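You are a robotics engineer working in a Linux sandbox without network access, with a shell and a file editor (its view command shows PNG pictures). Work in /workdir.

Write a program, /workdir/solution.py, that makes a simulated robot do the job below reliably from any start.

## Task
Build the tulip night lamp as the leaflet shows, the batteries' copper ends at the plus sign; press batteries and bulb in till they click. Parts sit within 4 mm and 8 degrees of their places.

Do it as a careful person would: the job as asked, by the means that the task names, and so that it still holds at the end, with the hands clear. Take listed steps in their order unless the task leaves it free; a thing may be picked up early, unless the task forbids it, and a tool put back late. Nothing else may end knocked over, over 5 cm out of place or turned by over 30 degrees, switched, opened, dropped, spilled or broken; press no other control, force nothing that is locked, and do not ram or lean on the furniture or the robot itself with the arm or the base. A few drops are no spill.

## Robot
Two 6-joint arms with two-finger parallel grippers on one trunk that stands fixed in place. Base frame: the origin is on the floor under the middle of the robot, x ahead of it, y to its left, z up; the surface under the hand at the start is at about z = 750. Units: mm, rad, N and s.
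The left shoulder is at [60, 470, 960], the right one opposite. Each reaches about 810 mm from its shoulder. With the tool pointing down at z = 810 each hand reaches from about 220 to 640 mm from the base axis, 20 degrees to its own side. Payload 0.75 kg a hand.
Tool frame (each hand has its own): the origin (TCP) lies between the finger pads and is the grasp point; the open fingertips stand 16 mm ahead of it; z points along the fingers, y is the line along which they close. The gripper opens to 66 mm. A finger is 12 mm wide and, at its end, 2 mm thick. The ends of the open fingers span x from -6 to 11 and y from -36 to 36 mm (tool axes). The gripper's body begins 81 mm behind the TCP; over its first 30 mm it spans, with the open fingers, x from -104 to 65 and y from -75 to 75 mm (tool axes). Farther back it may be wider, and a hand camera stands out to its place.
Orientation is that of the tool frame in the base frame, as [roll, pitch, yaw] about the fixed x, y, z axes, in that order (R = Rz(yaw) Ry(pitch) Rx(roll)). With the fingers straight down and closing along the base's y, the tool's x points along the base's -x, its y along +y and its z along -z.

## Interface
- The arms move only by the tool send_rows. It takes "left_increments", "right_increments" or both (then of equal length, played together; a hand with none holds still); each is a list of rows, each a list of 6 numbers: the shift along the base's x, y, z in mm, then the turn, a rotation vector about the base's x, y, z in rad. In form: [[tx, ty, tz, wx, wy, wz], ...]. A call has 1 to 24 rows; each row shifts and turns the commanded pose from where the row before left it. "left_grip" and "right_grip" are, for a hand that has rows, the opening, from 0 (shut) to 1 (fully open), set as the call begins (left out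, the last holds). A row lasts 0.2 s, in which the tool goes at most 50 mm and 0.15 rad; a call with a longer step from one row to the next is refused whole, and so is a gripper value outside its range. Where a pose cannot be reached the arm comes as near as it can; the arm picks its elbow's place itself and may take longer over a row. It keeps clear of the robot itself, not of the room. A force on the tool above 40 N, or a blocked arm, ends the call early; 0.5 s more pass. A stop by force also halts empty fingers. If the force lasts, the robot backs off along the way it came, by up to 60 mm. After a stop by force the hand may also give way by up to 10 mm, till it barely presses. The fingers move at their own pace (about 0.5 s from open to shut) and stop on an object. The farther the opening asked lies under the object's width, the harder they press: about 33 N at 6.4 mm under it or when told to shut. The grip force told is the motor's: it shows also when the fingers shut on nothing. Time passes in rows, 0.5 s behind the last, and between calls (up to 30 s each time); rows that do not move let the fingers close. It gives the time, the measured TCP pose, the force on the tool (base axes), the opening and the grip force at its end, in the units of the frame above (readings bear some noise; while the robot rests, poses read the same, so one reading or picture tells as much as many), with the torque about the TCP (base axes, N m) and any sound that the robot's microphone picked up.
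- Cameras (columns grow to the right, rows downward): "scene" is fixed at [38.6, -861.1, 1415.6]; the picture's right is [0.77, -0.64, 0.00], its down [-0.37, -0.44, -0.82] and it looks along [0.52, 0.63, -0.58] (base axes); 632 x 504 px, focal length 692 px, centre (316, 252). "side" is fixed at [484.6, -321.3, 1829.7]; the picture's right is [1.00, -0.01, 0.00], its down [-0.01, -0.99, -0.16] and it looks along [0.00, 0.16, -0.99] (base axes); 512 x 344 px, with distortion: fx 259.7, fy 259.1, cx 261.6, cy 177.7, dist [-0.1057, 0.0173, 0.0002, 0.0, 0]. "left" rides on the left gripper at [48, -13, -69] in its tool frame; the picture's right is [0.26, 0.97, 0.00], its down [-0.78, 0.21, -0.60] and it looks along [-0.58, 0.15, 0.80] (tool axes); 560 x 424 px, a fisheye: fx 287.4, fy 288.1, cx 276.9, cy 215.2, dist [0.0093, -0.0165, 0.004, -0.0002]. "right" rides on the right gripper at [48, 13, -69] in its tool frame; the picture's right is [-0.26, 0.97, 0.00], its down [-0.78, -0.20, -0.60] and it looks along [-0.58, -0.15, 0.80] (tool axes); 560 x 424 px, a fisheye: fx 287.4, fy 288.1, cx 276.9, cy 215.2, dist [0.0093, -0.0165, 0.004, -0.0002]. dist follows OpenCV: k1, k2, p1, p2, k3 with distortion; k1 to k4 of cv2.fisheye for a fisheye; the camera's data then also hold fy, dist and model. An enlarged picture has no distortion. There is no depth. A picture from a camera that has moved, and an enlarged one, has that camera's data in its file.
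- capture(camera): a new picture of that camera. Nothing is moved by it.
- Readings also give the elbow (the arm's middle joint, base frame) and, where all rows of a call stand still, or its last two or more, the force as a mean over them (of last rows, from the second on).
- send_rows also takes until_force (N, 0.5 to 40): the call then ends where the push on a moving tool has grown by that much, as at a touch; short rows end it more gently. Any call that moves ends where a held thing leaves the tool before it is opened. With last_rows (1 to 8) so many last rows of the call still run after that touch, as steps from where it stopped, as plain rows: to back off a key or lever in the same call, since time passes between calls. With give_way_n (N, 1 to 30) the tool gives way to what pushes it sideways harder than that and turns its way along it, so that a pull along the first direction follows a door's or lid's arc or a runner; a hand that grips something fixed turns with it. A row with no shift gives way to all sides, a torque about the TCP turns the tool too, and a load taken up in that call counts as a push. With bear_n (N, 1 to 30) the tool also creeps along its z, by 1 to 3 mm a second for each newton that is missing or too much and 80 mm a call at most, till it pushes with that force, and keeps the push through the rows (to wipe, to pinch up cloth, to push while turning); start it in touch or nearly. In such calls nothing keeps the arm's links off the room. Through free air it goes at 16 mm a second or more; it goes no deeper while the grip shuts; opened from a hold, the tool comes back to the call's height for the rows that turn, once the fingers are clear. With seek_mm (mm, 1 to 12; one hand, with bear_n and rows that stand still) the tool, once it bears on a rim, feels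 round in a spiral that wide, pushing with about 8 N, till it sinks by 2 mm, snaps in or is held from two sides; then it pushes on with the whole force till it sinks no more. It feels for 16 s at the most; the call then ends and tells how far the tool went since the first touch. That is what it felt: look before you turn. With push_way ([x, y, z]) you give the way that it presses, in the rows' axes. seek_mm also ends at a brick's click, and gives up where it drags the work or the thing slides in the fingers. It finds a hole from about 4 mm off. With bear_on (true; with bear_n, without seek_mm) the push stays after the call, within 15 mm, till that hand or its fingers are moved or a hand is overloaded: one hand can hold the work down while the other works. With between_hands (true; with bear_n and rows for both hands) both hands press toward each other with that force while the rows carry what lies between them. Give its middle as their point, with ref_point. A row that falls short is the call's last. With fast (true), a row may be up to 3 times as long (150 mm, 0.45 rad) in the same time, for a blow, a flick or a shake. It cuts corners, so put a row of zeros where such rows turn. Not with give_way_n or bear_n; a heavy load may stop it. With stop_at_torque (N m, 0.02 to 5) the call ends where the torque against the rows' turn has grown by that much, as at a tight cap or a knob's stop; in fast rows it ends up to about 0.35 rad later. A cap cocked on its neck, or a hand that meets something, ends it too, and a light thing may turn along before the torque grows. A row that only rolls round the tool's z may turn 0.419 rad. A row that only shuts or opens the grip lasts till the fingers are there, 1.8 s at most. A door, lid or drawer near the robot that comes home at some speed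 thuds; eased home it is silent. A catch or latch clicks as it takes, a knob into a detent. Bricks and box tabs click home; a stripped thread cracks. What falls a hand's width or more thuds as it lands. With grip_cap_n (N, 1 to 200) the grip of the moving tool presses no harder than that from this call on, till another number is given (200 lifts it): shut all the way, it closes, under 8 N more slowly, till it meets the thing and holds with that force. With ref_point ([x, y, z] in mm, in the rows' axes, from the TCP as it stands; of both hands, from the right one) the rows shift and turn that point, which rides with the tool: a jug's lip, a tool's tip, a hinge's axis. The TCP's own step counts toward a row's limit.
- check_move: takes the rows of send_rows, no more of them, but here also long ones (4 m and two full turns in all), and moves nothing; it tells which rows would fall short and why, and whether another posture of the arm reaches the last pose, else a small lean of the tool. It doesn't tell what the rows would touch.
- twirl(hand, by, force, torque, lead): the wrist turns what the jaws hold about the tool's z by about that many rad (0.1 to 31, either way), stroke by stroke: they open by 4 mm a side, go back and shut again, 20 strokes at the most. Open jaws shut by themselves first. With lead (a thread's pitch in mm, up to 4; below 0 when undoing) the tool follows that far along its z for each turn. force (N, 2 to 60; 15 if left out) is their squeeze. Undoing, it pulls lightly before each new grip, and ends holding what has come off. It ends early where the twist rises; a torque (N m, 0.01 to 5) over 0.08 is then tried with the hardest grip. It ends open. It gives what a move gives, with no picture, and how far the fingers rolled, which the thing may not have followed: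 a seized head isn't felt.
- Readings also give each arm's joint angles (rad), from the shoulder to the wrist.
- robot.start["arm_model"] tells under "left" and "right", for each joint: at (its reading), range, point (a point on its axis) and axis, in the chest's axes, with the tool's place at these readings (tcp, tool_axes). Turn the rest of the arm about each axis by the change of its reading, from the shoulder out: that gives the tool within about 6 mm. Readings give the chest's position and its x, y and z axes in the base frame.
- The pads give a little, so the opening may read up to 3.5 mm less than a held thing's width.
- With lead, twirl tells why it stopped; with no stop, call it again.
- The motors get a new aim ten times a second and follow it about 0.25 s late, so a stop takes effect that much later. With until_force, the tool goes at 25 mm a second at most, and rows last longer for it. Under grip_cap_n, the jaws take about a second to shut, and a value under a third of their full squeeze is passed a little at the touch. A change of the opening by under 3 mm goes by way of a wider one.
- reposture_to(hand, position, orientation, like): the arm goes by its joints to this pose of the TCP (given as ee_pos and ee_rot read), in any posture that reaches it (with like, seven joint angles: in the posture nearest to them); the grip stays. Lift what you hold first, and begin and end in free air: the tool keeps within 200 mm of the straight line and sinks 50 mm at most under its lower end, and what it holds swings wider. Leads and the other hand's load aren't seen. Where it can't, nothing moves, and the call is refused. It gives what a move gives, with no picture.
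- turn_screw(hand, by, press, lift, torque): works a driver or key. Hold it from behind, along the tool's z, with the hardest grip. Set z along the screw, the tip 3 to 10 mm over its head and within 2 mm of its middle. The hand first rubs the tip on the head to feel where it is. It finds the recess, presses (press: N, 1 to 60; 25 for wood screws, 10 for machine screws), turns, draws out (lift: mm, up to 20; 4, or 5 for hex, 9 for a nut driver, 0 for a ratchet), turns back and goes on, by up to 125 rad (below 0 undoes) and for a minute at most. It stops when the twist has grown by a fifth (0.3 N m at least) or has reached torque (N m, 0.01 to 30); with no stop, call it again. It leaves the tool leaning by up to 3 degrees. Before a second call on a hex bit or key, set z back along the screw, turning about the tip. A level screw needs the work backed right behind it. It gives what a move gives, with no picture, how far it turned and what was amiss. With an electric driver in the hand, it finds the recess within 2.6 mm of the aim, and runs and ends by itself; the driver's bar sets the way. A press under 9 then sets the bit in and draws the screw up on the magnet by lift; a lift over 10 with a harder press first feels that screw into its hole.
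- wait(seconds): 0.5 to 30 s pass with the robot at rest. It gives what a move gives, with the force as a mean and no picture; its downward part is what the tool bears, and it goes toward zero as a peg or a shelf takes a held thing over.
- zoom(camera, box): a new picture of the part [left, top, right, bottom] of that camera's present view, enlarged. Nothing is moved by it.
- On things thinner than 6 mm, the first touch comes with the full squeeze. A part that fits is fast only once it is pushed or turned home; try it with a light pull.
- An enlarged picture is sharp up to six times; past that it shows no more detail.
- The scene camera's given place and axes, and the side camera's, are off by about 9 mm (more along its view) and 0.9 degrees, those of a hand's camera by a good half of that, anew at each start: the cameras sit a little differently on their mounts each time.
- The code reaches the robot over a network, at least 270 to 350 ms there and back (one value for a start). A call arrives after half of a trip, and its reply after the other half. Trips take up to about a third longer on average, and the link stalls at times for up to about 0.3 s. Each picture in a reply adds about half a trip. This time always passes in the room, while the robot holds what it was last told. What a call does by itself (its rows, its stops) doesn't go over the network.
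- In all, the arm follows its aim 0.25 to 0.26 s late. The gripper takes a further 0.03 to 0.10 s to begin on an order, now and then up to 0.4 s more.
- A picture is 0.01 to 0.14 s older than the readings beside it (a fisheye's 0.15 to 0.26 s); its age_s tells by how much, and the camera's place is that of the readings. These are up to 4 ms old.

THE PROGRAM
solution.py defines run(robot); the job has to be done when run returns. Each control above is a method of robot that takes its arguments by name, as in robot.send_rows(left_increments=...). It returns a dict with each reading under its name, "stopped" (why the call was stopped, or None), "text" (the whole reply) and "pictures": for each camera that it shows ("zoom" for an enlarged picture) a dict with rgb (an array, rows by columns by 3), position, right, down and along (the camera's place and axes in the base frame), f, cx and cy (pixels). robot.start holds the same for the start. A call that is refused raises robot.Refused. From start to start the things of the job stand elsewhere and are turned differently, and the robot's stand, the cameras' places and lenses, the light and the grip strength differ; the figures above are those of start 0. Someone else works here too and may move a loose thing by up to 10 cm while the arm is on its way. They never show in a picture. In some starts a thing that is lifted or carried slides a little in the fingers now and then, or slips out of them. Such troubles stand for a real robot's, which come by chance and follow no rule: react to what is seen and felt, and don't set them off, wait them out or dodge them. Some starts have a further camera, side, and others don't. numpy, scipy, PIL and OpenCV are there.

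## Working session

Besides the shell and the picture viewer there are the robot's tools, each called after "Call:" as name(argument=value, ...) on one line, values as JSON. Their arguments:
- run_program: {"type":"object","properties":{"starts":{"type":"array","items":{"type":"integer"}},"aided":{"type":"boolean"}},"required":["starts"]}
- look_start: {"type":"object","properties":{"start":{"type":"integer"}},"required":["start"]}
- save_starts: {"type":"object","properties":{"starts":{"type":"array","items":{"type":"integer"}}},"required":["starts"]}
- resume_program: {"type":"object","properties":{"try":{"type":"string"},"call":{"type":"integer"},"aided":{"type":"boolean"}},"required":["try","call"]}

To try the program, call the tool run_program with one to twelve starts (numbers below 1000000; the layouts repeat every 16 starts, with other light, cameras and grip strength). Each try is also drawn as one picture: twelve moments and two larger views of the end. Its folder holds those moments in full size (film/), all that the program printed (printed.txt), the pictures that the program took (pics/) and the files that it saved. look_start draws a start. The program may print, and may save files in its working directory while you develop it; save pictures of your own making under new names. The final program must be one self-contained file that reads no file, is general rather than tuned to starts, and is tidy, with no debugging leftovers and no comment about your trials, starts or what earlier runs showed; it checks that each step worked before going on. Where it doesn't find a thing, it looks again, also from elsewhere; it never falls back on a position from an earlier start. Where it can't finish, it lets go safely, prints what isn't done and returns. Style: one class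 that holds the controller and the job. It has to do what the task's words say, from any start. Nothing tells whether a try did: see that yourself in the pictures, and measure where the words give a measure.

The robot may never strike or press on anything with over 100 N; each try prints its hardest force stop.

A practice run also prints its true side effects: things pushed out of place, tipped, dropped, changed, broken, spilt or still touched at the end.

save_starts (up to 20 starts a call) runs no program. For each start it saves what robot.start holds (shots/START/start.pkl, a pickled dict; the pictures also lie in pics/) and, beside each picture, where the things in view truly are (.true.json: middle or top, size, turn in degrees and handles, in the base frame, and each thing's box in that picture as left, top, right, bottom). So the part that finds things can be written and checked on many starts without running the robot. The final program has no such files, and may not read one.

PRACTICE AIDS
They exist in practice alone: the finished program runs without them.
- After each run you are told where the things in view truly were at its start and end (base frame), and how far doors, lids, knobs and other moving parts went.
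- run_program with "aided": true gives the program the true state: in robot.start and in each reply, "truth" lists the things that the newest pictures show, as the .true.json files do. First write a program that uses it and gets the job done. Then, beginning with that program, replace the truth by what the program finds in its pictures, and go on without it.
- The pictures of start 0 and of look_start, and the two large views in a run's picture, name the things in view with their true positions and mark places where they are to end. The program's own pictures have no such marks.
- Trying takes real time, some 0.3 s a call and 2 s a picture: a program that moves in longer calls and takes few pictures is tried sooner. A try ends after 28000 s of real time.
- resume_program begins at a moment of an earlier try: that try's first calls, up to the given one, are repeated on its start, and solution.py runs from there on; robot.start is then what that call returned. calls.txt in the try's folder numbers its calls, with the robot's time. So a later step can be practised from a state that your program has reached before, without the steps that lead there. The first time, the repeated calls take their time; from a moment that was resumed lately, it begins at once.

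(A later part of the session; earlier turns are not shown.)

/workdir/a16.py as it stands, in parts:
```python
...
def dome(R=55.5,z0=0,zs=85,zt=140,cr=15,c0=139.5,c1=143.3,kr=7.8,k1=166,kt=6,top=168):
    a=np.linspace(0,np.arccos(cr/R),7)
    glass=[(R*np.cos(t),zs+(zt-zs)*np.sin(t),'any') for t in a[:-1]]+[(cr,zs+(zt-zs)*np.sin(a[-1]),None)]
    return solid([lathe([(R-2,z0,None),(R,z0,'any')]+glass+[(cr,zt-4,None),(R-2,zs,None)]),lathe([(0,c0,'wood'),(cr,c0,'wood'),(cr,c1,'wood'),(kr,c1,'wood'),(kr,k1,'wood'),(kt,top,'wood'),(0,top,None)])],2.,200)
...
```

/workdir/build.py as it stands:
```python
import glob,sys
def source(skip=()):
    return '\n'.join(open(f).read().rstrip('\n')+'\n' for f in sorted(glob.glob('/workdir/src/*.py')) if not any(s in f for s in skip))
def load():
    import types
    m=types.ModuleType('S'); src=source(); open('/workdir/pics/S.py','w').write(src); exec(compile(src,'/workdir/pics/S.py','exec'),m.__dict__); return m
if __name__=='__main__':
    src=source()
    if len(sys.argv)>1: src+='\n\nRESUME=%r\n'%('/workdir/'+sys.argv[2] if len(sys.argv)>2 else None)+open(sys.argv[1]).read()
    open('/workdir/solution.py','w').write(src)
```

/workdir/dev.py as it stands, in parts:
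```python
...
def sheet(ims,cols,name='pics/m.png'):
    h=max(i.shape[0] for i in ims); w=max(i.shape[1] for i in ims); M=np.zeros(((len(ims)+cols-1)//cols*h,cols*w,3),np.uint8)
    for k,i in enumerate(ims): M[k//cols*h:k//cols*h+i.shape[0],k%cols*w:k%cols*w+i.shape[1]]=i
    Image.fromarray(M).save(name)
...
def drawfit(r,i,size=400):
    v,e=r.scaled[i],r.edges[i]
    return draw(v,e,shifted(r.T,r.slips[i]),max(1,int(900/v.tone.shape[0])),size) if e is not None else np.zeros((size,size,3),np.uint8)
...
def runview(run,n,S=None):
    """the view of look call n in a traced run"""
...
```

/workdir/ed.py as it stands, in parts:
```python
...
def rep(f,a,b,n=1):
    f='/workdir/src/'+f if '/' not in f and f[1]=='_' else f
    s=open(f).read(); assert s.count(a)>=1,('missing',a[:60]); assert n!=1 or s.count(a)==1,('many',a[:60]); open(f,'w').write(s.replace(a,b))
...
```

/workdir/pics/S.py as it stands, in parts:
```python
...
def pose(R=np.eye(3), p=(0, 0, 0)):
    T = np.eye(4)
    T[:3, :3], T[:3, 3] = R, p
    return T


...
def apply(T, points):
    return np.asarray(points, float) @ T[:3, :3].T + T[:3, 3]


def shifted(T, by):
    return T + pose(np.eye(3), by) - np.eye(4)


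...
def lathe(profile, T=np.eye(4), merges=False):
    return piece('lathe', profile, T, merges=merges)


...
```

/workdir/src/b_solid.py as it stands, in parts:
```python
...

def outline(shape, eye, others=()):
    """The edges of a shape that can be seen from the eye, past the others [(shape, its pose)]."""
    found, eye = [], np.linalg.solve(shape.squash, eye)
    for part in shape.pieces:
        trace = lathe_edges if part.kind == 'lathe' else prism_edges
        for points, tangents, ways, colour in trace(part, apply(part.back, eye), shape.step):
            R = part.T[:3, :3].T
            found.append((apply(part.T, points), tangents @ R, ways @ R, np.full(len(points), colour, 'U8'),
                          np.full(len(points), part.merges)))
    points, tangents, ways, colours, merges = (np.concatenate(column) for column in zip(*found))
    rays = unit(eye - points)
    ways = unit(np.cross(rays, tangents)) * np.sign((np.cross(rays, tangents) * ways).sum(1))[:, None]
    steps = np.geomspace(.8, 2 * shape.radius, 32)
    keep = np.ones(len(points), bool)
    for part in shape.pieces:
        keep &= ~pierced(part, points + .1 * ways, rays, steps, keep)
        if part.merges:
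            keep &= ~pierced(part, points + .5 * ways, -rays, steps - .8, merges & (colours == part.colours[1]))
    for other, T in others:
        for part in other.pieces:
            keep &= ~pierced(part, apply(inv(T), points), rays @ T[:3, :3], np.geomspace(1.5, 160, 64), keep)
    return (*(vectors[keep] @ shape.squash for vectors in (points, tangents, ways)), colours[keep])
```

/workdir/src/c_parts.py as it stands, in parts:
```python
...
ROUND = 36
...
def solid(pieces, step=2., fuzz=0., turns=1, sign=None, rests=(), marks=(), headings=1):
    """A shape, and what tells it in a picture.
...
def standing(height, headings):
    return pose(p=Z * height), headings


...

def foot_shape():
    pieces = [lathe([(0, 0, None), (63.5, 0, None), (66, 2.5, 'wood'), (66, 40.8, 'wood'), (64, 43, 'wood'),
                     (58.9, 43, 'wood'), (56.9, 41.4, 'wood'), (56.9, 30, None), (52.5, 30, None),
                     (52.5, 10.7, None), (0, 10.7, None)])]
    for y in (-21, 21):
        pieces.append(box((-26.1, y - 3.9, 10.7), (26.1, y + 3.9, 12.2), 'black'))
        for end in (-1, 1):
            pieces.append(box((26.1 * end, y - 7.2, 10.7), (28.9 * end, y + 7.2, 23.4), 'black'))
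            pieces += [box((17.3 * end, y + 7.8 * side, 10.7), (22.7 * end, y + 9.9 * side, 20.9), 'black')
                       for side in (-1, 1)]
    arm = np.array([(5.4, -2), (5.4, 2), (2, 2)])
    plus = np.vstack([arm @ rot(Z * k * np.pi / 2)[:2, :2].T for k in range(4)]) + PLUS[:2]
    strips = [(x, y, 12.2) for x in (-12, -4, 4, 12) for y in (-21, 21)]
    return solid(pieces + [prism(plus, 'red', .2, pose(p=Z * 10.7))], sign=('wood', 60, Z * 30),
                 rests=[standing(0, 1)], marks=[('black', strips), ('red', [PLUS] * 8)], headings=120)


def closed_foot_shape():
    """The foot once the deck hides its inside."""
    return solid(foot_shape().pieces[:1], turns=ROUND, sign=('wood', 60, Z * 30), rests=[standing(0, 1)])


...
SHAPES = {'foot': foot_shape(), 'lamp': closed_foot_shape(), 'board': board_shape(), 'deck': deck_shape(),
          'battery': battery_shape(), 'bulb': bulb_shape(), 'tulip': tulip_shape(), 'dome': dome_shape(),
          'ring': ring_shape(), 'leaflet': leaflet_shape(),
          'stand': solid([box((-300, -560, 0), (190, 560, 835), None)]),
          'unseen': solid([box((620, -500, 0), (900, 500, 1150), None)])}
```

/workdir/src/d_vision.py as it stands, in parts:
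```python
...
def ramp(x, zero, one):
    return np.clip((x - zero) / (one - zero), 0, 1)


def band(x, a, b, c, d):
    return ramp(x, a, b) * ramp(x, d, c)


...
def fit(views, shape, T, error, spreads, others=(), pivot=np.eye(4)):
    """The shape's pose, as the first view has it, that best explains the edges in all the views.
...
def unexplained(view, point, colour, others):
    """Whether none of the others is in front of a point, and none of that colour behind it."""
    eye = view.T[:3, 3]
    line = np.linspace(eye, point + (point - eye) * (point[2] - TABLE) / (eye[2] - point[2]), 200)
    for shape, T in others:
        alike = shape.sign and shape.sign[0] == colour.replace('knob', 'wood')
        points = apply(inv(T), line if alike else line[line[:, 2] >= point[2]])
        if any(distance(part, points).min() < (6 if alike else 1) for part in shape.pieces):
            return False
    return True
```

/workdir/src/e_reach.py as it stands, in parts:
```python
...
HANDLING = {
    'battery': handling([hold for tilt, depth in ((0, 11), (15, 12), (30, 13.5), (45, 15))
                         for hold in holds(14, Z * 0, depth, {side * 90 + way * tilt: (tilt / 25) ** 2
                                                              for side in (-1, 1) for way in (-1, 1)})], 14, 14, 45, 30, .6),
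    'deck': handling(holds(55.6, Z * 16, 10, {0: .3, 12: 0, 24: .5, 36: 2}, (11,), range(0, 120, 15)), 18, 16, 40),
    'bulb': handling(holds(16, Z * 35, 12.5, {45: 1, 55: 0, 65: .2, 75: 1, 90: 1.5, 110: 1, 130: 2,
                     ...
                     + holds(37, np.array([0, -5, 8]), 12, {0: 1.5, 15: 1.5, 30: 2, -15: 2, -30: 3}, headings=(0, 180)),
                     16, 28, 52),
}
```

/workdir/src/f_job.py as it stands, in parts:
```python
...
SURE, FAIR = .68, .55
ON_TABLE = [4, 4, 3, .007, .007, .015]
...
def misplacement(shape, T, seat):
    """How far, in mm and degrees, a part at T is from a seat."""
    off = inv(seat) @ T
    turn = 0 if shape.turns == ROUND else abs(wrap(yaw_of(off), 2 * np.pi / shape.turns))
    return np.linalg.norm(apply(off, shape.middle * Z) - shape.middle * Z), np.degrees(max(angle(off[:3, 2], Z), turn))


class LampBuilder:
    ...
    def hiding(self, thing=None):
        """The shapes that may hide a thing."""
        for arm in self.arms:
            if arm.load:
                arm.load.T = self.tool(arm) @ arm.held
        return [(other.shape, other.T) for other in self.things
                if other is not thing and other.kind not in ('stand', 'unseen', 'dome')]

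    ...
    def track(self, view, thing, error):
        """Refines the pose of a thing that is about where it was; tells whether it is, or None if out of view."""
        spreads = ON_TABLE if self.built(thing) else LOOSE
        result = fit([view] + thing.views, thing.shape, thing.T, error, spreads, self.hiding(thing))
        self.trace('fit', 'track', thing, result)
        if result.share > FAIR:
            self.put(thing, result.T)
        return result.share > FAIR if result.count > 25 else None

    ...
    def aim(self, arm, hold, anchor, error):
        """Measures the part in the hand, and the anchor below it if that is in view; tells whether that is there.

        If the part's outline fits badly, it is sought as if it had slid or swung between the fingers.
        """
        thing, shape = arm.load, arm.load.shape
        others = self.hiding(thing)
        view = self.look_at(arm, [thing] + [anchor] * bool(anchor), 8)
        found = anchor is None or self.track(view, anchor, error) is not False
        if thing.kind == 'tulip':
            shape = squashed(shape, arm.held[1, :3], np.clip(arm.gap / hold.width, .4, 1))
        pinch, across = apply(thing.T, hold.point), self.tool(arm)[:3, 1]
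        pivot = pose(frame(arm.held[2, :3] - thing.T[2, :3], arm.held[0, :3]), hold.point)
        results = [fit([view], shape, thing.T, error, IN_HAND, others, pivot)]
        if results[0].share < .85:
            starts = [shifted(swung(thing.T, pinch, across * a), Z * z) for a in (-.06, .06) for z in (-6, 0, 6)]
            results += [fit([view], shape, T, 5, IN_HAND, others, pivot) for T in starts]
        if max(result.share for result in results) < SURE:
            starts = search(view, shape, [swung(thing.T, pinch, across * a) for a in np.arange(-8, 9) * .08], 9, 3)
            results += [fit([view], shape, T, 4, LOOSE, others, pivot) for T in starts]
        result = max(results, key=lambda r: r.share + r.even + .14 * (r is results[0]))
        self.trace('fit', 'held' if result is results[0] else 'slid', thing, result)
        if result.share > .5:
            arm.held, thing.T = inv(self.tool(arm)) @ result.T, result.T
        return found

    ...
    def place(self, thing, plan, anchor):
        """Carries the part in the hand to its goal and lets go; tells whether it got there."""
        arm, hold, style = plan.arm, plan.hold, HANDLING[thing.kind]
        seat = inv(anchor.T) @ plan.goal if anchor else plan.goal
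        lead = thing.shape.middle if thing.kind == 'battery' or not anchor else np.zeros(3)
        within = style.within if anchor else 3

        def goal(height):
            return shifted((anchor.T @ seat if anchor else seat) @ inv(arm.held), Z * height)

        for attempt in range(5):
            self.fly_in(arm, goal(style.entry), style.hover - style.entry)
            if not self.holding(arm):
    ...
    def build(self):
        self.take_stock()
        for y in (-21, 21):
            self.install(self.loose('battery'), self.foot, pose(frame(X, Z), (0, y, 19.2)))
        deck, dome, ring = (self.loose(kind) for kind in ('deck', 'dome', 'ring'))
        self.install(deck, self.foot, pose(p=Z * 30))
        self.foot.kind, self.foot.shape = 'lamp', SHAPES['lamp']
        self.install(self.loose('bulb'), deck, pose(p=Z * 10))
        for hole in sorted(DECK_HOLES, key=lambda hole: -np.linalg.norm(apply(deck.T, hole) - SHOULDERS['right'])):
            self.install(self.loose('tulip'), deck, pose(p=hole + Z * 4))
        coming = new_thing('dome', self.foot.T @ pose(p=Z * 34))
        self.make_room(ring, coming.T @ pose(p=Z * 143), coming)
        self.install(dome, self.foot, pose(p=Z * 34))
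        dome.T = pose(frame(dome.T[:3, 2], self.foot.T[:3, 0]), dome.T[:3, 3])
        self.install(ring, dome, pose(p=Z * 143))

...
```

View /workdir/pics/m.png

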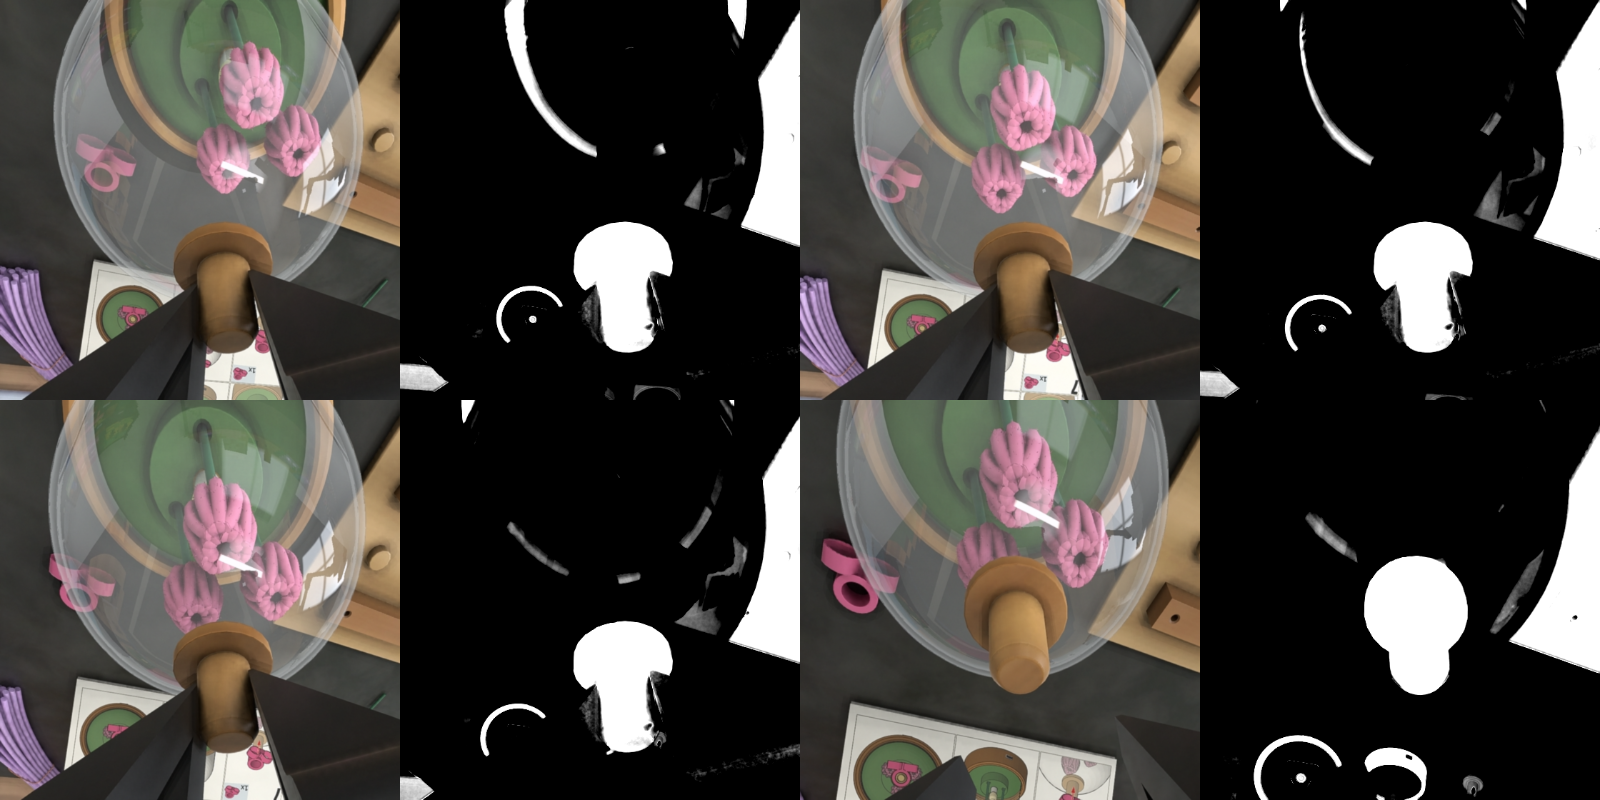

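```bash
cd /workdir && cat ed.py && cat > e1.py <<'E'
from ed import *
rep('src/d_vision.py',"""    'knob':""","""    'pale': lambda h, s, v: band(h, 8, 18, 44, 56) * ramp(s, .07, .17) * ramp(v, .08, .16),
    'knob':""")
rep('src/c_parts.py','''    """The foot once the deck hides its inside."""
    return solid(foot_shape().pieces[:1], turns=ROUND, sign=('wood', 60, Z * 30), rests=[standing(0, 1)])''','''    """The foot once the deck hides its inside; its wood looks pale through the dome."""
    return solid([foot_wall('pale')], turns=ROUND, sign=('wood', 60, Z * 30), rests=[standing(0, 1)])''')
rep('src/c_parts.py','''def foot_shape():
    pieces = [lathe([(0, 0, None), (63.5, 0, None), (66, 2.5, 'wood'), (66, 40.8, 'wood'), (64, 43, 'wood'),
                     (58.9, 43, 'wood'), (56.9, 41.4, 'wood'), (56.9, 30, None), (52.5, 30, None),
                     (52.5, 10.7, None), (0, 10.7, None)])]
''','''def foot_wall(colour):
    rim = [(66, 2.5), (66, 40.8), (64, 43), (58.9, 43), (56.9, 41.4)]
    inside = [(56.9, 30), (52.5, 30), (52.5, 10.7), (0, 10.7), (0, 0), (63.5, 0)]
    return lathe([(r, z, colour) for r, z in rim] + [(r, z, None) for r, z in inside])


def foot_shape():
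    pieces = [foot_wall('wood')]
''')
rep('src/f_job.py',"return result.share > FAIR if result.count > 25 else None","return bool(result.share > FAIR) if result.count > 25 else None")
E
python3 e1.py; cat > t1.py <<'E'
from dev import *
ims=[]
for n in (299,301,307,310,284,281):
    v=runview('017_start11',n)
    th=[(SHAPES[k],T) for k,T in v.rec['things'] if k not in('stand','unseen','dome','lamp')]
    T=[T for k,T in v.rec['things'] if k=='lamp'][0]
    r=fit([v],SHAPES['lamp'],T,5,ON_TABLE,th); print(n,r.share,r.count,r.T[:3,3]); ims.append(drawfit(r,0))
    for d in ([8,0,0],[0,15,0],[30,30,0]):
        r=fit([v],SHAPES['lamp'],shifted(T,d),5,ON_TABLE,th); print('   ',d,r.share,r.count,r.T[:3,3])
sheet(ims,3)
E
OMP_NUM_THREADS=1 python3 t1.py
```

```text
import re
def rep(f,a,b,n=1):
    f='/workdir/src/'+f if '/' not in f and f[1]=='_' else f
    s=open(f).read(); assert s.count(a)>=1,('missing',a[:60]); assert n!=1 or s.count(a)==1,('many',a[:60]); open(f,'w').write(s.replace(a,b))
def fn(f,name,new):
    """replace a def (any indent) by new text ('' deletes)"""
    f='/workdir/src/'+f if '/' not in f and f[1]=='_' else f
    L=open(f).read().split('\n'); i=[k for k,l in enumerate(L) if re.match(r'\s*def %s\('%name,l)]; assert len(i)==1,(name,i); i=i[0]
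    ind=len(L[i])-len(L[i].lstrip()); j=i+1
    while j<len(L) and (not L[j].strip() or len(L[j])-len(L[j].lstrip())>ind): j+=1
    if new.strip():
        while not L[j-1].strip(): j-=1
        L[i:j]=new.strip('\n').split('\n')
    else: L[i:j]=[]
    open(f,'w').write('\n'.join(L))
299 0.813953488372093 76 [ 323.43 -252.71  750.27]
    [8, 0, 0] 0.813953488372093 76 [ 323.62 -252.6   750.02]
    [0, 15, 0] 0.13636363636363635 78 [ 325.33 -239.07  750.47]
    [30, 30, 0] 0.06172839506172839 152 [ 353.92 -222.73  750.05]
301 0.7956989247311828 83 [ 323.8  -252.87  750.39]
    [8, 0, 0] 0.7741935483870968 83 [ 324.03 -252.74  750.12]
    [0, 15, 0] 0.08695652173913043 82 [ 323.24 -238.11  750.14]
    [30, 30, 0] 0.10112359550561797 168 [ 351.72 -222.84  750.41]
307 0.8367346938775511 88 [ 323.41 -252.31  750.31]
    [8, 0, 0] 0.8367346938775511 88 [ 323.53 -252.27  750.18]
    [0, 15, 0] 0.08163265306122448 88 [ 325.72 -238.8   750.97]
    [30, 30, 0] 0.18471337579617833 147 [ 355.44 -221.64  750.85]
310 0.6172839506172839 71 [ 323.09 -253.27  750.14]
    [8, 0, 0] 0.26506024096385544 73 [ 326.67 -251.51  748.45]
    [0, 15, 0] 0.11627906976744186 76 [ 323.07 -237.88  750.08]
    [30, 30, 0] 0.22093023255813954 162 [ 356.46 -220.71  751.07]
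284 0.8963730569948186 183 [ 323.81 -252.68  750.27]
    [8, 0, 0] 0.28451882845188287 229 [ 331.16 -254.19  748.76]
    [0, 15, 0] 0.1615720524017467 219 [ 324.97 -241.73  751.05]
    [30, 30, 0] 0.10625 150 [ 353.91 -222.61  749.56]
281 0.9507389162561576 193 [ 324.07 -251.86  749.87]
    [8, 0, 0] 0.3378995433789954 209 [ 331.37 -253.41  748.77]
    [0, 15, 0] 0.16 190 [ 325.47 -238.05  750.39]
    [30, 30, 0] 0.1484375 118 [ 353.49 -222.6   750.01]
```

View /workdir/pics/m.png

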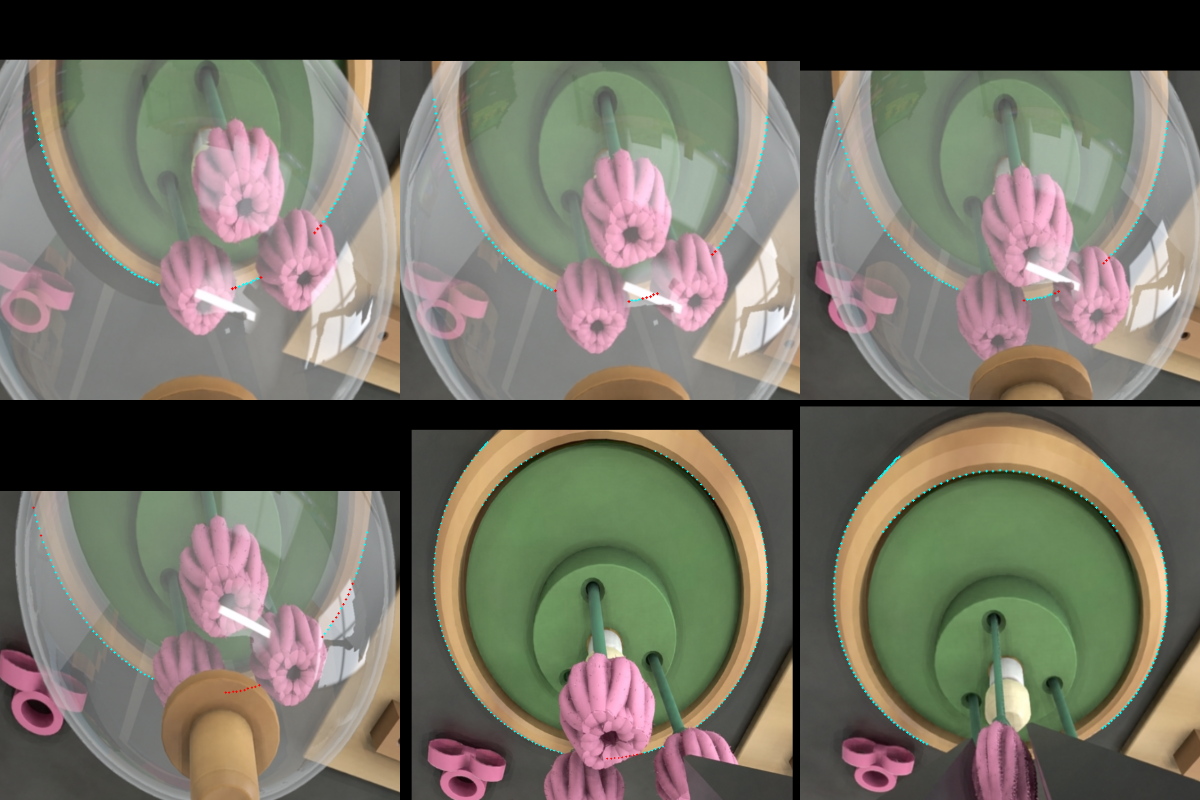

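```bash
cd /workdir && cat > t1.py <<'E'
from dev import *
V=pickle.load(open('runs/017_start11/views.pkl','rb'))
for v in V:
    if v['n'] in (182,212,216,248,252,284,299,310,312):
        print(v['n'])
        for t in v['truth']:
            if any(k in t['name'] for k in ('chenille tulip','deck','lamp foot','dome','bulb')): print('   ',{k:(np.round(x,2) if k in('centre','size','turn','top') else x) for k,x in t.items() if k not in('box','handles')})
E
OMP_NUM_THREADS=1 python3 t1.py | cut -c1-220
```

```text
182
    {'name': 'wooden lamp foot', 'centre': array([ 331., -250.,  771.]), 'size': array([132., 132.,  43.]), 'yaw': -4.0, 'tilt': 0, 'foot_top_z': [750.0, 793.0]}
    {'name': 'green moss deck', 'centre': array([ 332., -249.,  792.]), 'size': array([112., 112.,  25.]), 'yaw': 118.0, 'tilt': 0, 'foot_top_z': [780.0, 805.0]}
    {'name': 'pink chenille tulip', 'centre': array([377.,  48., 810.]), 'size': array([ 26.,  26., 105.]), 'yaw': -88.0, 'tilt': 3, 'foot_top_z': [757.0, 864.0]}
    {'name': 'pink chenille tulip', 'centre': array([379., -27., 810.]), 'size': array([ 26.,  26., 105.]), 'yaw': -88.0, 'tilt': 3, 'foot_top_z': [757.0, 864.0]}
    {'name': 'pink chenille tulip', 'centre': array([ 382., -102.,  810.]), 'size': array([ 26.,  26., 105.]), 'yaw': -88.0, 'tilt': 3, 'foot_top_z': [757.0, 864.0]}
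    {'name': 'clear dome', 'centre': array([ 425., -650.,  842.]), 'size': array([111., 111., 168.]), 'yaw': -88.0, 'tilt': 0, 'foot_top_z': [758.0, 925.0]}
    {'name': 'plug-in bulb', 'centre': array([ 332., -249.,  814.]), 'size': array([16., 16., 46.]), 'yaw': 28.0, 'tilt': 0, 'foot_top_z': [791.0, 837.0]}
212
    {'name': 'wooden lamp foot', 'centre': array([ 331., -250.,  771.]), 'size': array([132., 132.,  43.]), 'yaw': -4.0, 'tilt': 0, 'foot_top_z': [750.0, 793.0]}
    {'name': 'green moss deck', 'centre': array([ 332., -249.,  792.]), 'size': array([112., 112.,  25.]), 'yaw': 118.0, 'tilt': 0, 'foot_top_z': [780.0, 805.0]}
    {'name': 'pink chenille tulip', 'centre': array([ 331., -226.,  839.]), 'size': array([ 26.,  26., 105.]), 'yaw': -70.0, 'tilt': 5, 'foot_top_z': [786.0, 893.0]}
    {'name': 'pink chenille tulip', 'centre': array([379., -27., 810.]), 'size': array([ 26.,  26., 105.]), 'yaw': -88.0, 'tilt': 3, 'foot_top_z': [757.0, 864.0]}
    {'name': 'pink chenille tulip', 'centre': array([ 382., -102.,  810.]), 'size': array([ 26.,  26., 105.]), 'yaw': -88.0, 'tilt': 3, 'foot_top_z': [757.0, 864.0]}
    {'name': 'clear dome', 'centre': array([ 425., -650.,  842.]), 'size': array([111., 111., 168.]), 'yaw': -88.0, 'tilt': 0, 'foot_top_z': [758.0, 925.0]}
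    {'name': 'plug-in bulb', 'centre': array([ 332., -249.,  814.]), 'size': array([16., 16., 46.]), 'yaw': 28.0, 'tilt': 0, 'foot_top_z': [791.0, 837.0]}
    {'name': 'dome board', 'centre': array([ 374., -544.,  754.]), 'size': array([310., 170.,   8.]), 'yaw': -98.0, 'tilt': 0, 'foot_top_z': [750.0, 758.0]}
216
    {'name': 'wooden lamp foot', 'centre': array([ 331., -250.,  771.]), 'size': array([132., 132.,  43.]), 'yaw': -4.0, 'tilt': 0, 'foot_top_z': [750.0, 793.0]}
    {'name': 'green moss deck', 'centre': array([ 332., -249.,  792.]), 'size': array([112., 112.,  25.]), 'yaw': 118.0, 'tilt': 0, 'foot_top_z': [780.0, 805.0]}
    {'name': 'pink chenille tulip', 'centre': array([ 331., -226.,  839.]), 'size': array([ 26.,  26., 105.]), 'yaw': -70.0, 'tilt': 5, 'foot_top_z': [786.0, 893.0]}
    {'name': 'pink chenille tulip', 'centre': array([379., -27., 810.]), 'size': array([ 26.,  26., 105.]), 'yaw': -88.0, 'tilt': 3, 'foot_top_z': [757.0, 864.0]}
    {'name': 'pink chenille tulip', 'centre': array([ 382., -102.,  810.]), 'size': array([ 26.,  26., 105.]), 'yaw': -88.0, 'tilt': 3, 'foot_top_z': [757.0, 864.0]}
    {'name': 'clear dome', 'centre': array([ 425., -650.,  842.]), 'size': array([111., 111., 168.]), 'yaw': -88.0, 'tilt': 0, 'foot_top_z': [758.0, 925.0]}
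    {'name': 'plug-in bulb', 'centre': array([ 332., -249.,  814.]), 'size': array([16., 16., 46.]), 'yaw': 28.0, 'tilt': 0, 'foot_top_z': [791.0, 837.0]}
    {'name': 'dome board', 'centre': array([ 374., -544.,  754.]), 'size': array([310., 170.,   8.]), 'yaw': -98.0, 'tilt': 0, 'foot_top_z': [750.0, 758.0]}
248
    {'name': 'wooden lamp foot', 'centre': array([ 331., -250.,  771.]), 'size': array([132., 132.,  43.]), 'yaw': -4.0, 'tilt': 0, 'foot_top_z': [750.0, 793.0]}
    {'name': 'green moss deck', 'centre': array([ 332., -249.,  792.]), 'size': array([112., 112.,  25.]), 'yaw': 117.0, 'tilt': 0, 'foot_top_z': [780.0, 805.0]}
    {'name': 'pink chenille tulip', 'centre': array([ 332., -226.,  839.]), 'size': array([ 26.,  26., 105.]), 'yaw': -71.0, 'tilt': 5, 'foot_top_z': [786.0, 893.0]}
    {'name': 'pink chenille tulip', 'centre': array([ 347., -256.,  839.]), 'size': array([ 26.,  26., 105.]), 'yaw': -75.0, 'tilt': 5, 'foot_top_z': [786.0, 893.0]}
    {'name': 'pink chenille tulip', 'centre': array([ 382., -102.,  810.]), 'size': array([ 26.,  26., 105.]), 'yaw': -88.0, 'tilt': 3, 'foot_top_z': [757.0, 864.0]}
    {'name': 'clear dome', 'centre': array([ 425., -650.,  842.]), 'size': array([111., 111., 168.]), 'yaw': -88.0, 'tilt': 0, 'foot_top_z': [758.0, 925.0]}
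    {'name': 'plug-in bulb', 'centre': array([ 332., -249.,  814.]), 'size': array([16., 16., 46.]), 'yaw': 28.0, 'tilt': 0, 'foot_top_z': [791.0, 837.0]}
    {'name': 'dome board', 'centre': array([ 374., -544.,  754.]), 'size': array([310., 170.,   8.]), 'yaw': -98.0, 'tilt': 0, 'foot_top_z': [750.0, 758.0]}
252
    {'name': 'wooden lamp foot', 'centre': array([ 331., -250.,  771.]), 'size': array([132., 132.,  43.]), 'yaw': -4.0, 'tilt': 0, 'foot_top_z': [750.0, 793.0]}
    {'name': 'green moss deck', 'centre': array([ 332., -249.,  792.]), 'size': array([112., 112.,  25.]), 'yaw': 117.0, 'tilt': 0, 'foot_top_z': [780.0, 805.0]}
    {'name': 'pink chenille tulip', 'centre': array([ 332., -226.,  839.]), 'size': array([ 26.,  26., 105.]), 'yaw': -71.0, 'tilt': 5, 'foot_top_z': [786.0, 893.0]}
    {'name': 'pink chenille tulip', 'centre': array([ 347., -256.,  839.]), 'size': array([ 26.,  26., 105.]), 'yaw': -75.0, 'tilt': 5, 'foot_top_z': [786.0, 893.0]}
    {'name': 'pink chenille tulip', 'centre': array([ 382., -102.,  810.]), 'size': array([ 26.,  26., 105.]), 'yaw': -88.0, 'tilt': 3, 'foot_top_z': [757.0, 864.0]}
    {'name': 'clear dome', 'centre': array([ 425., -650.,  842.]), 'size': array([111., 111., 168.]), 'yaw': -88.0, 'tilt': 0, 'foot_top_z': [758.0, 925.0]}
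    {'name': 'plug-in bulb', 'centre': array([ 332., -249.,  814.]), 'size': array([16., 16., 46.]), 'yaw': 28.0, 'tilt': 0, 'foot_top_z': [791.0, 837.0]}
    {'name': 'dome board', 'centre': array([ 374., -544.,  754.]), 'size': array([310., 170.,   8.]), 'yaw': -98.0, 'tilt': 0, 'foot_top_z': [750.0, 758.0]}
284
    {'name': 'wooden lamp foot', 'centre': array([ 331., -250.,  771.]), 'size': array([132., 132.,  43.]), 'yaw': -4.0, 'tilt': 0, 'foot_top_z': [750.0, 793.0]}
    {'name': 'green moss deck', 'centre': array([ 332., -249.,  792.]), 'size': array([112., 112.,  25.]), 'yaw': 117.0, 'tilt': 0, 'foot_top_z': [780.0, 805.0]}
    {'name': 'pink chenille tulip', 'centre': array([ 332., -226.,  839.]), 'size': array([ 26.,  26., 105.]), 'yaw': -71.0, 'tilt': 5, 'foot_top_z': [786.0, 893.0]}
    {'name': 'pink chenille tulip', 'centre': array([ 347., -256.,  839.]), 'size': array([ 26.,  26., 105.]), 'yaw': -75.0, 'tilt': 5, 'foot_top_z': [786.0, 893.0]}
    {'name': 'pink chenille tulip', 'centre': array([ 315., -256.,  839.]), 'size': array([ 26.,  26., 105.]), 'yaw': -107.0, 'tilt': 3, 'foot_top_z': [786.0, 893.0]}
    {'name': 'clear dome', 'centre': array([ 425., -650.,  842.]), 'size': array([111., 111., 168.]), 'yaw': -88.0, 'tilt': 0, 'foot_top_z': [758.0, 925.0]}
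    {'name': 'plug-in bulb', 'centre': array([ 332., -249.,  814.]), 'size': array([16., 16., 46.]), 'yaw': 28.0, 'tilt': 0, 'foot_top_z': [791.0, 837.0]}
    {'name': 'dome board', 'centre': array([ 374., -544.,  754.]), 'size': array([310., 170.,   8.]), 'yaw': -98.0, 'tilt': 0, 'foot_top_z': [750.0, 758.0]}
299
    {'name': 'wooden lamp foot', 'centre': array([ 331., -250.,  771.]), 'size': array([132., 132.,  43.]), 'yaw': -4.0, 'tilt': 0, 'foot_top_z': [750.0, 793.0]}
    {'name': 'green moss deck', 'centre': array([ 332., -249.,  792.]), 'size': array([112., 112.,  25.]), 'yaw': 117.0, 'tilt': 0, 'foot_top_z': [780.0, 805.0]}
    {'name': 'pink chenille tulip', 'centre': array([ 329., -229.,  839.]), 'size': array([ 26.,  26., 105.]), 'yaw': -71.0, 'tilt': 5, 'foot_top_z': [786.0, 893.0]}
    {'name': 'pink chenille tulip', 'centre': array([ 347., -256.,  839.]), 'size': array([ 26.,  26., 105.]), 'yaw': -75.0, 'tilt': 5, 'foot_top_z': [786.0, 893.0]}
    {'name': 'pink chenille tulip', 'centre': array([ 315., -256.,  839.]), 'size': array([ 26.,  26., 105.]), 'yaw': -107.0, 'tilt': 3, 'foot_top_z': [786.0, 893.0]}
    {'name': 'clear dome', 'centre': array([ 339., -262.,  898.]), 'size': array([111., 111., 168.]), 'yaw': -24.0, 'tilt': 2, 'foot_top_z': [813.0, 984.0]}
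    {'name': 'plug-in bulb', 'centre': array([ 332., -249.,  814.]), 'size': array([16., 16., 46.]), 'yaw': 28.0, 'tilt': 0, 'foot_top_z': [791.0, 837.0]}
    {'name': 'dome board', 'centre': array([ 374., -544.,  754.]), 'size': array([310., 170.,   8.]), 'yaw': -98.0, 'tilt': 0, 'foot_top_z': [750.0, 758.0]}
310
    {'name': 'wooden lamp foot', 'centre': array([ 331., -250.,  771.]), 'size': array([132., 132.,  43.]), 'yaw': -4.0, 'tilt': 0, 'foot_top_z': [750.0, 793.0]}
    {'name': 'green moss deck', 'centre': array([ 332., -249.,  792.]), 'size': array([112., 112.,  25.]), 'yaw': 117.0, 'tilt': 0, 'foot_top_z': [780.0, 805.0]}
    {'name': 'pink chenille tulip', 'centre': array([ 329., -228.,  839.]), 'size': array([ 26.,  26., 105.]), 'yaw': -71.0, 'tilt': 5, 'foot_top_z': [786.0, 893.0]}
    {'name': 'pink chenille tulip', 'centre': array([ 347., -256.,  839.]), 'size': array([ 26.,  26., 105.]), 'yaw': -75.0, 'tilt': 5, 'foot_top_z': [786.0, 893.0]}
    {'name': 'pink chenille tulip', 'centre': array([ 315., -256.,  839.]), 'size': array([ 26.,  26., 105.]), 'yaw': -107.0, 'tilt': 4, 'foot_top_z': [786.0, 893.0]}
    {'name': 'clear dome', 'centre': array([ 331., -251.,  869.]), 'size': array([111., 111., 168.]), 'yaw': -24.0, 'tilt': 0, 'foot_top_z': [785.0, 952.0]}
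    {'name': 'plug-in bulb', 'centre': array([ 332., -249.,  814.]), 'size': array([16., 16., 46.]), 'yaw': 28.0, 'tilt': 0, 'foot_top_z': [791.0, 837.0]}
    {'name': 'dome board', 'centre': array([ 374., -544.,  754.]), 'size': array([310., 170.,   8.]), 'yaw': -98.0, 'tilt': 0, 'foot_top_z': [750.0, 758.0]}
312
    {'name': 'wooden lamp foot', 'centre': array([ 331., -250.,  771.]), 'size': array([132., 132.,  43.]), 'yaw': -4.0, 'tilt': 0, 'foot_top_z': [750.0, 793.0]}
    {'name': 'green moss deck', 'centre': array([ 332., -249.,  792.]), 'size': array([112., 112.,  25.]), 'yaw': 117.0, 'tilt': 0, 'foot_top_z': [780.0, 805.0]}
    {'name': 'pink chenille tulip', 'centre': array([ 329., -228.,  839.]), 'size': array([ 26.,  26., 105.]), 'yaw': -71.0, 'tilt': 5, 'foot_top_z': [786.0, 893.0]}
    {'name': 'pink chenille tulip', 'centre': array([ 347., -256.,  839.]), 'size': array([ 26.,  26., 105.]), 'yaw': -75.0, 'tilt': 5, 'foot_top_z': [786.0, 893.0]}
    {'name': 'pink chenille tulip', 'centre': array([ 315., -256.,  839.]), 'size': array([ 26.,  26., 105.]), 'yaw': -107.0, 'tilt': 4, 'foot_top_z': [786.0, 893.0]}
    {'name': 'clear dome', 'centre': array([ 331., -251.,  869.]), 'size': array([111., 111., 168.]), 'yaw': -24.0, 'tilt': 0, 'foot_top_z': [785.0, 952.0]}
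    {'name': 'plug-in bulb', 'centre': array([ 332., -249.,  814.]), 'size': array([16., 16., 46.]), 'yaw': 28.0, 'tilt': 0, 'foot_top_z': [791.0, 837.0]}
    {'name': 'dome board', 'centre': array([ 374., -544.,  754.]), 'size': array([310., 170.,   8.]), 'yaw': -98.0, 'tilt': 0, 'foot_top_z': [750.0, 758.0]}
```

```bash
cd /workdir && ls shots/0 shots/0/pics start0 start0/pics; python3 -c "
import json
d=json.load(open('shots/0/pics/000_scene.true.json'))
print(type(d), d.keys() if isinstance(d,dict) else len(d))
for t in (d if isinstance(d,list) else d.get('things',[])): print(str(t)[:260])
"; cat runs/017_start11/printed.txt | tail -30 | cut -c1-400
```

```text
shots/0:
pics
start.pkl

shots/0/pics:
000_left.json
000_left.png
000_left.true.json
000_right.json
000_right.png
000_right.true.json
000_scene.json
000_scene.png
000_scene.true.json
000_side.json
000_side.png
000_side.true.json

start0:
pics

start0/pics:
000_left.json
000_left.png
000_right.json
000_right.png
000_scene.json
000_scene.png
000_side.json
000_side.png
<class 'dict'> dict_keys(['time_s', 'things'])
{'name': 'wooden lamp foot', 'centre': [574.0, -199.0, 771.0], 'size': [132.0, 132.0, 43.0], 'yaw': -176.0, 'tilt': 0, 'foot_top_z': [750.0, 793.0], 'box': [268, 251, 353, 322]}
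{'name': 'green moss deck', 'centre': [432.0, -387.0, 770.0], 'size': [112.0, 112.0, 25.0], 'yaw': -43.0, 'tilt': 0, 'foot_top_z': [758.0, 783.0], 'box': [275, 369, 361, 435]}
{'name': 'pink chenille tulip', 'centre': [469.0, 109.0, 810.0], 'size': [26.0, 26.0, 105.0], 'yaw': -85.0, 'tilt': 3, 'foot_top_z': [757.0, 864.0], 'box': [143, 181, 157, 226]}
{'name': 'pink chenille tulip', 'centre': [476.0, 34.0, 810.0], 'size': [26.0, 26.0, 105.0], 'yaw': -85.0, 'tilt': 3, 'foot_top_z': [757.0, 864.0], 'box': [168, 196, 183, 243]}
{'name': 'pink chenille tulip', 'centre': [483.0, -40.0, 810.0], 'size': [26.0, 26.0, 105.0], 'yaw': -85.0, 'tilt': 3, 'foot_top_z': [757.0, 864.0], 'box': [196, 213, 212, 261]}
{'name': 'clear dome', 'centre': [485.0, -574.0, 842.0], 'size': [111.0, 111.0, 168.0], 'yaw': -80.0, 'tilt': 0, 'foot_top_z': [758.0, 925.0], 'box': [407, 364, 515, 504]}
{'name': 'pink bow ring', 'centre': [578.0, -63.0, 757.0], 'size': [44.0, 35.0, 15.0], 'yaw': 49.0, 'tilt': 0, 'foot_top_z': [750.0, 765.0], 'box': [252, 244, 274, 262]}
{'name': 'teal battery', 'centre': [376.0, 168.0, 757.0], 'size': [50.0, 14.0, 14.0], 'yaw': 165.0, 'tilt': 0, 'foot_top_z': [750.0, 764.0], 'box': [79, 232, 109, 246]}
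{'name': 'teal battery', 'centre': [416.0, -211.0, 757.0], 'size': [50.0, 14.0, 14.0], 'yaw': 26.0, 'tilt': 0, 'foot_top_z': [750.0, 764.0], 'box': [219, 326, 244, 353]}
{'name': 'plug-in bulb', 'centre': [341.0, -239.0, 757.0], 'size': [16.0, 16.0, 46.0], 'yaw': 136.0, 'tilt': 85, 'foot_top_z': [746.0, 768.0], 'box': [192, 359, 206, 387]}
{'name': 'tulip board', 'centre': [434.0, 30.0, 764.0], 'size': [240.0, 170.0, 28.0], 'yaw': -85.0, 'tilt': 0, 'foot_top_z': [750.0, 778.0], 'box': [80, 217, 245, 319]}
{'name': 'green floral tape roll', 'centre': [610.0, 295.0, 756.0], 'size': [62.0, 62.0, 12.0], 'yaw': -90.0, 'tilt': 0, 'foot_top_z': [750.0, 762.0], 'box': [157, 164, 188, 183]}
          ^^^^^^^^^^^^^^^^^^^^^^^^^^^^
Exception: dev abort
```

View /workdir/runs/017_start11/film.png

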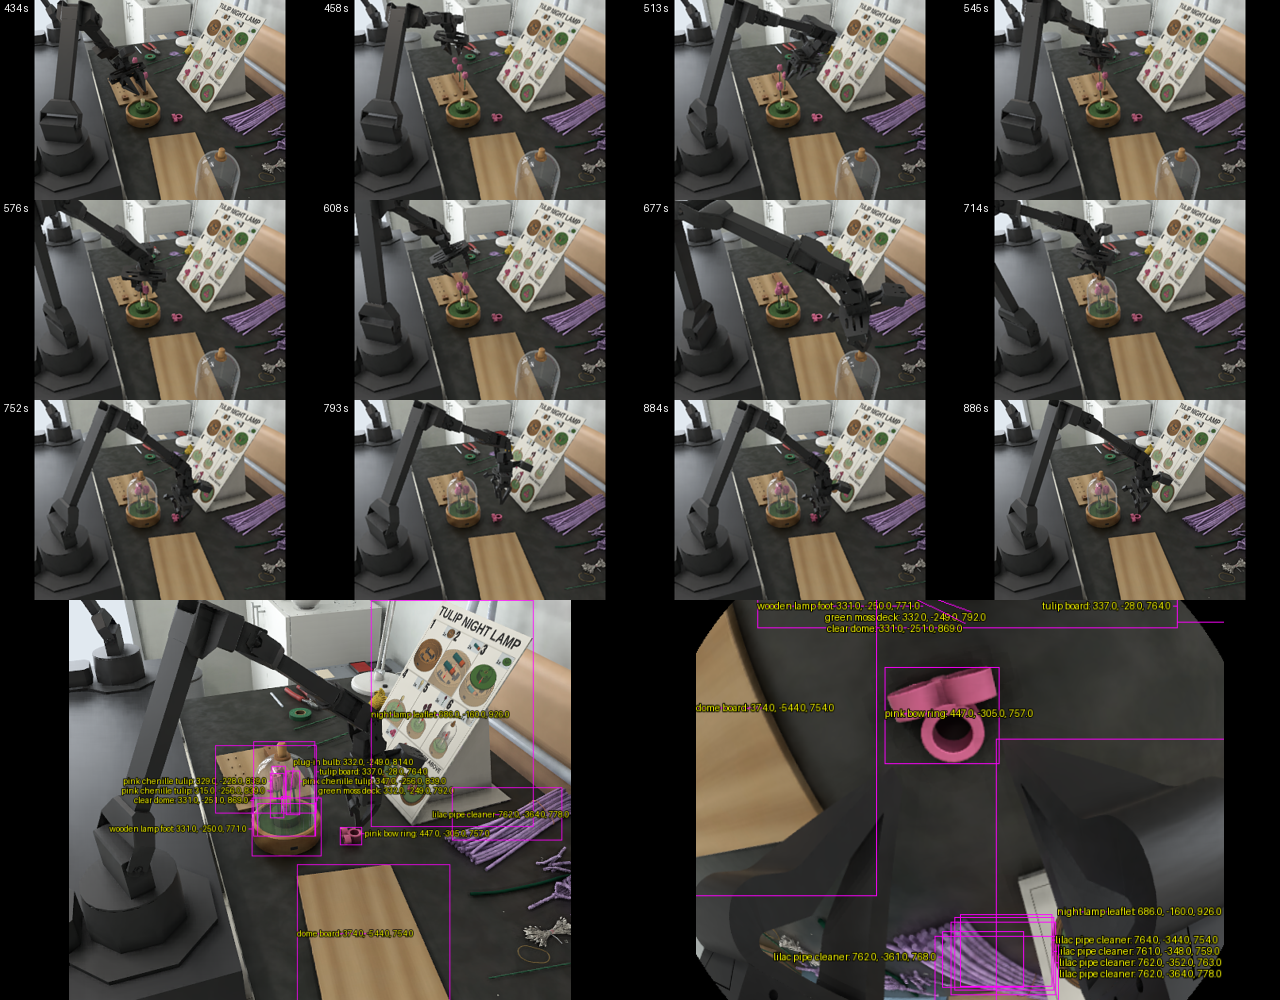

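```bash
cd /workdir && cat > e1.py <<'E'
from ed import *
rep('src/e_reach.py',"""                     16, 28, 52),""","""                     16, 28, 52, squeeze=8, give=12),""")
rep('src/f_job.py',"""        if thing.kind == 'tulip':
            shape = squashed""","""        if HANDLING[thing.kind].squeeze < 200:
            shape = squashed""")
rep('src/f_job.py',"np.linalg.norm(apply(off, shape.middle * Z) - shape.middle * Z),","np.linalg.norm(off[:3, 3]),")
rep('src/f_job.py',"pose(p=hole + Z * 4)","pose(p=hole + Z * 6)")
rep('src/f_job.py',"pose(p=Z * 34)","pose(p=Z * 34.7)",2)
rep('src/f_job.py',"other.kind not in ('stand', 'unseen', 'dome')]","other.kind not in ('stand', 'unseen')]")
rep('src/b_solid.py',"        for part in other.pieces:\n","        for part in opaque(other):\n")
rep('src/b_solid.py',"def outline(","""def opaque(shape):
    return [part for part in shape.pieces if 'glass' not in part.colours]


def outline(""")
rep('src/d_vision.py',"< (6 if alike else 1) for part in shape.pieces)","< (6 if alike else 1) for part in opaque(shape))")
rep('src/f_job.py',"lead = thing.shape.middle if thing.kind == 'battery' or not anchor else np.zeros(3)","lead = np.zeros(3) if anchor else thing.shape.middle")
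E
python3 e1.py && python3 build.py trace.py
```

```text
(no output)
```

Call:
resume_program(try="017_start11", call=310, aided=true)

```text
start 11: the program ran to its end; ended at 1036 s after 151 calls; force stops 0; side effects: lamp bow is still touched; picture: runs/018_start11/film.png
truly, at the start (base frame, mm): wooden lamp foot middle [332.0, -251.0, 771.0], turned -3.0 degrees; green moss deck middle [321.0, -408.0, 770.0], turned 105.0 degrees; pink chenille tulip middle [377.0, 48.0, 810.0], turned -88.0 degrees; pink chenille tulip middle [379.0, -27.0, 810.0], turned -88.0 degrees; pink chenille tulip middle [382.0, -102.0, 810.0], turned -88.0 degrees; clear dome middle [425.0, -650.0, 842.0], turned -88.0 degrees; pink bow ring middle [452.0, -308.0, 757.0], turned -95.0 degrees; teal battery middle [513.0, -89.0, 757.0], turned 59.0 degrees; teal battery middle [464.0, -219.0, 757.0], turned -159.0 degrees; plug-in bulb middle [480.0, -156.0, 757.0], turned 36.0 degrees; tulip board middle [337.0, -28.0, 764.0], turned -88.0 degrees; green floral tape roll middle [510.0, 245.0, 756.0], turned -90.0 degrees; night lamp leaflet middle [686.0, -160.0, 926.0], turned -87.0 degrees; dome board middle [374.0, -544.0, 754.0], turned -98.0 degrees; pink pipe cleaner flower middle [608.0, 80.0, 769.0], turned -84.0 degrees; spare glue stick middle [475.0, 370.0, 753.0], turned -86.0 degrees
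truly, at the end (base frame, mm): wooden lamp foot middle [332.0, -250.0, 771.0], turned -4.0 degrees; green moss deck middle [333.0, -250.0, 792.0], turned 119.0 degrees; pink chenille tulip middle [337.0, -227.0, 839.0], turned -67.0 degrees; pink chenille tulip middle [354.0, -259.0, 839.0], turned -70.0 degrees; pink chenille tulip middle [315.0, -255.0, 839.0], turned -109.0 degrees; clear dome middle [325.0, -251.0, 875.0], turned -20.0 degrees; pink bow ring middle [280.0, -425.0, 1090.0], turned -107.0 degrees; plug-in bulb middle [333.0, -250.0, 814.0], turned 30.0 degrees; dome board middle [374.0, -544.0, 754.0], turned -98.0 degrees; green floral tape roll middle [510.0, 245.0, 756.0], turned -90.0 degrees; spare glue stick middle [475.0, 370.0, 753.0], turned -86.0 degrees; pliers middle [548.0, 348.0, 758.0], turned -80.0 degrees; tulip board middle [337.0, -28.0, 764.0], turned -88.0 degrees
truly, parts that move: glue gun trigger turns from 0 (shut) to 22 (open) degrees: -0 at the start, -0 to -0 on the way, -0 at the end
          ^^^^^^^^^^^^^^^^^^^^^^^^^^^^
Exception: dev abort
```

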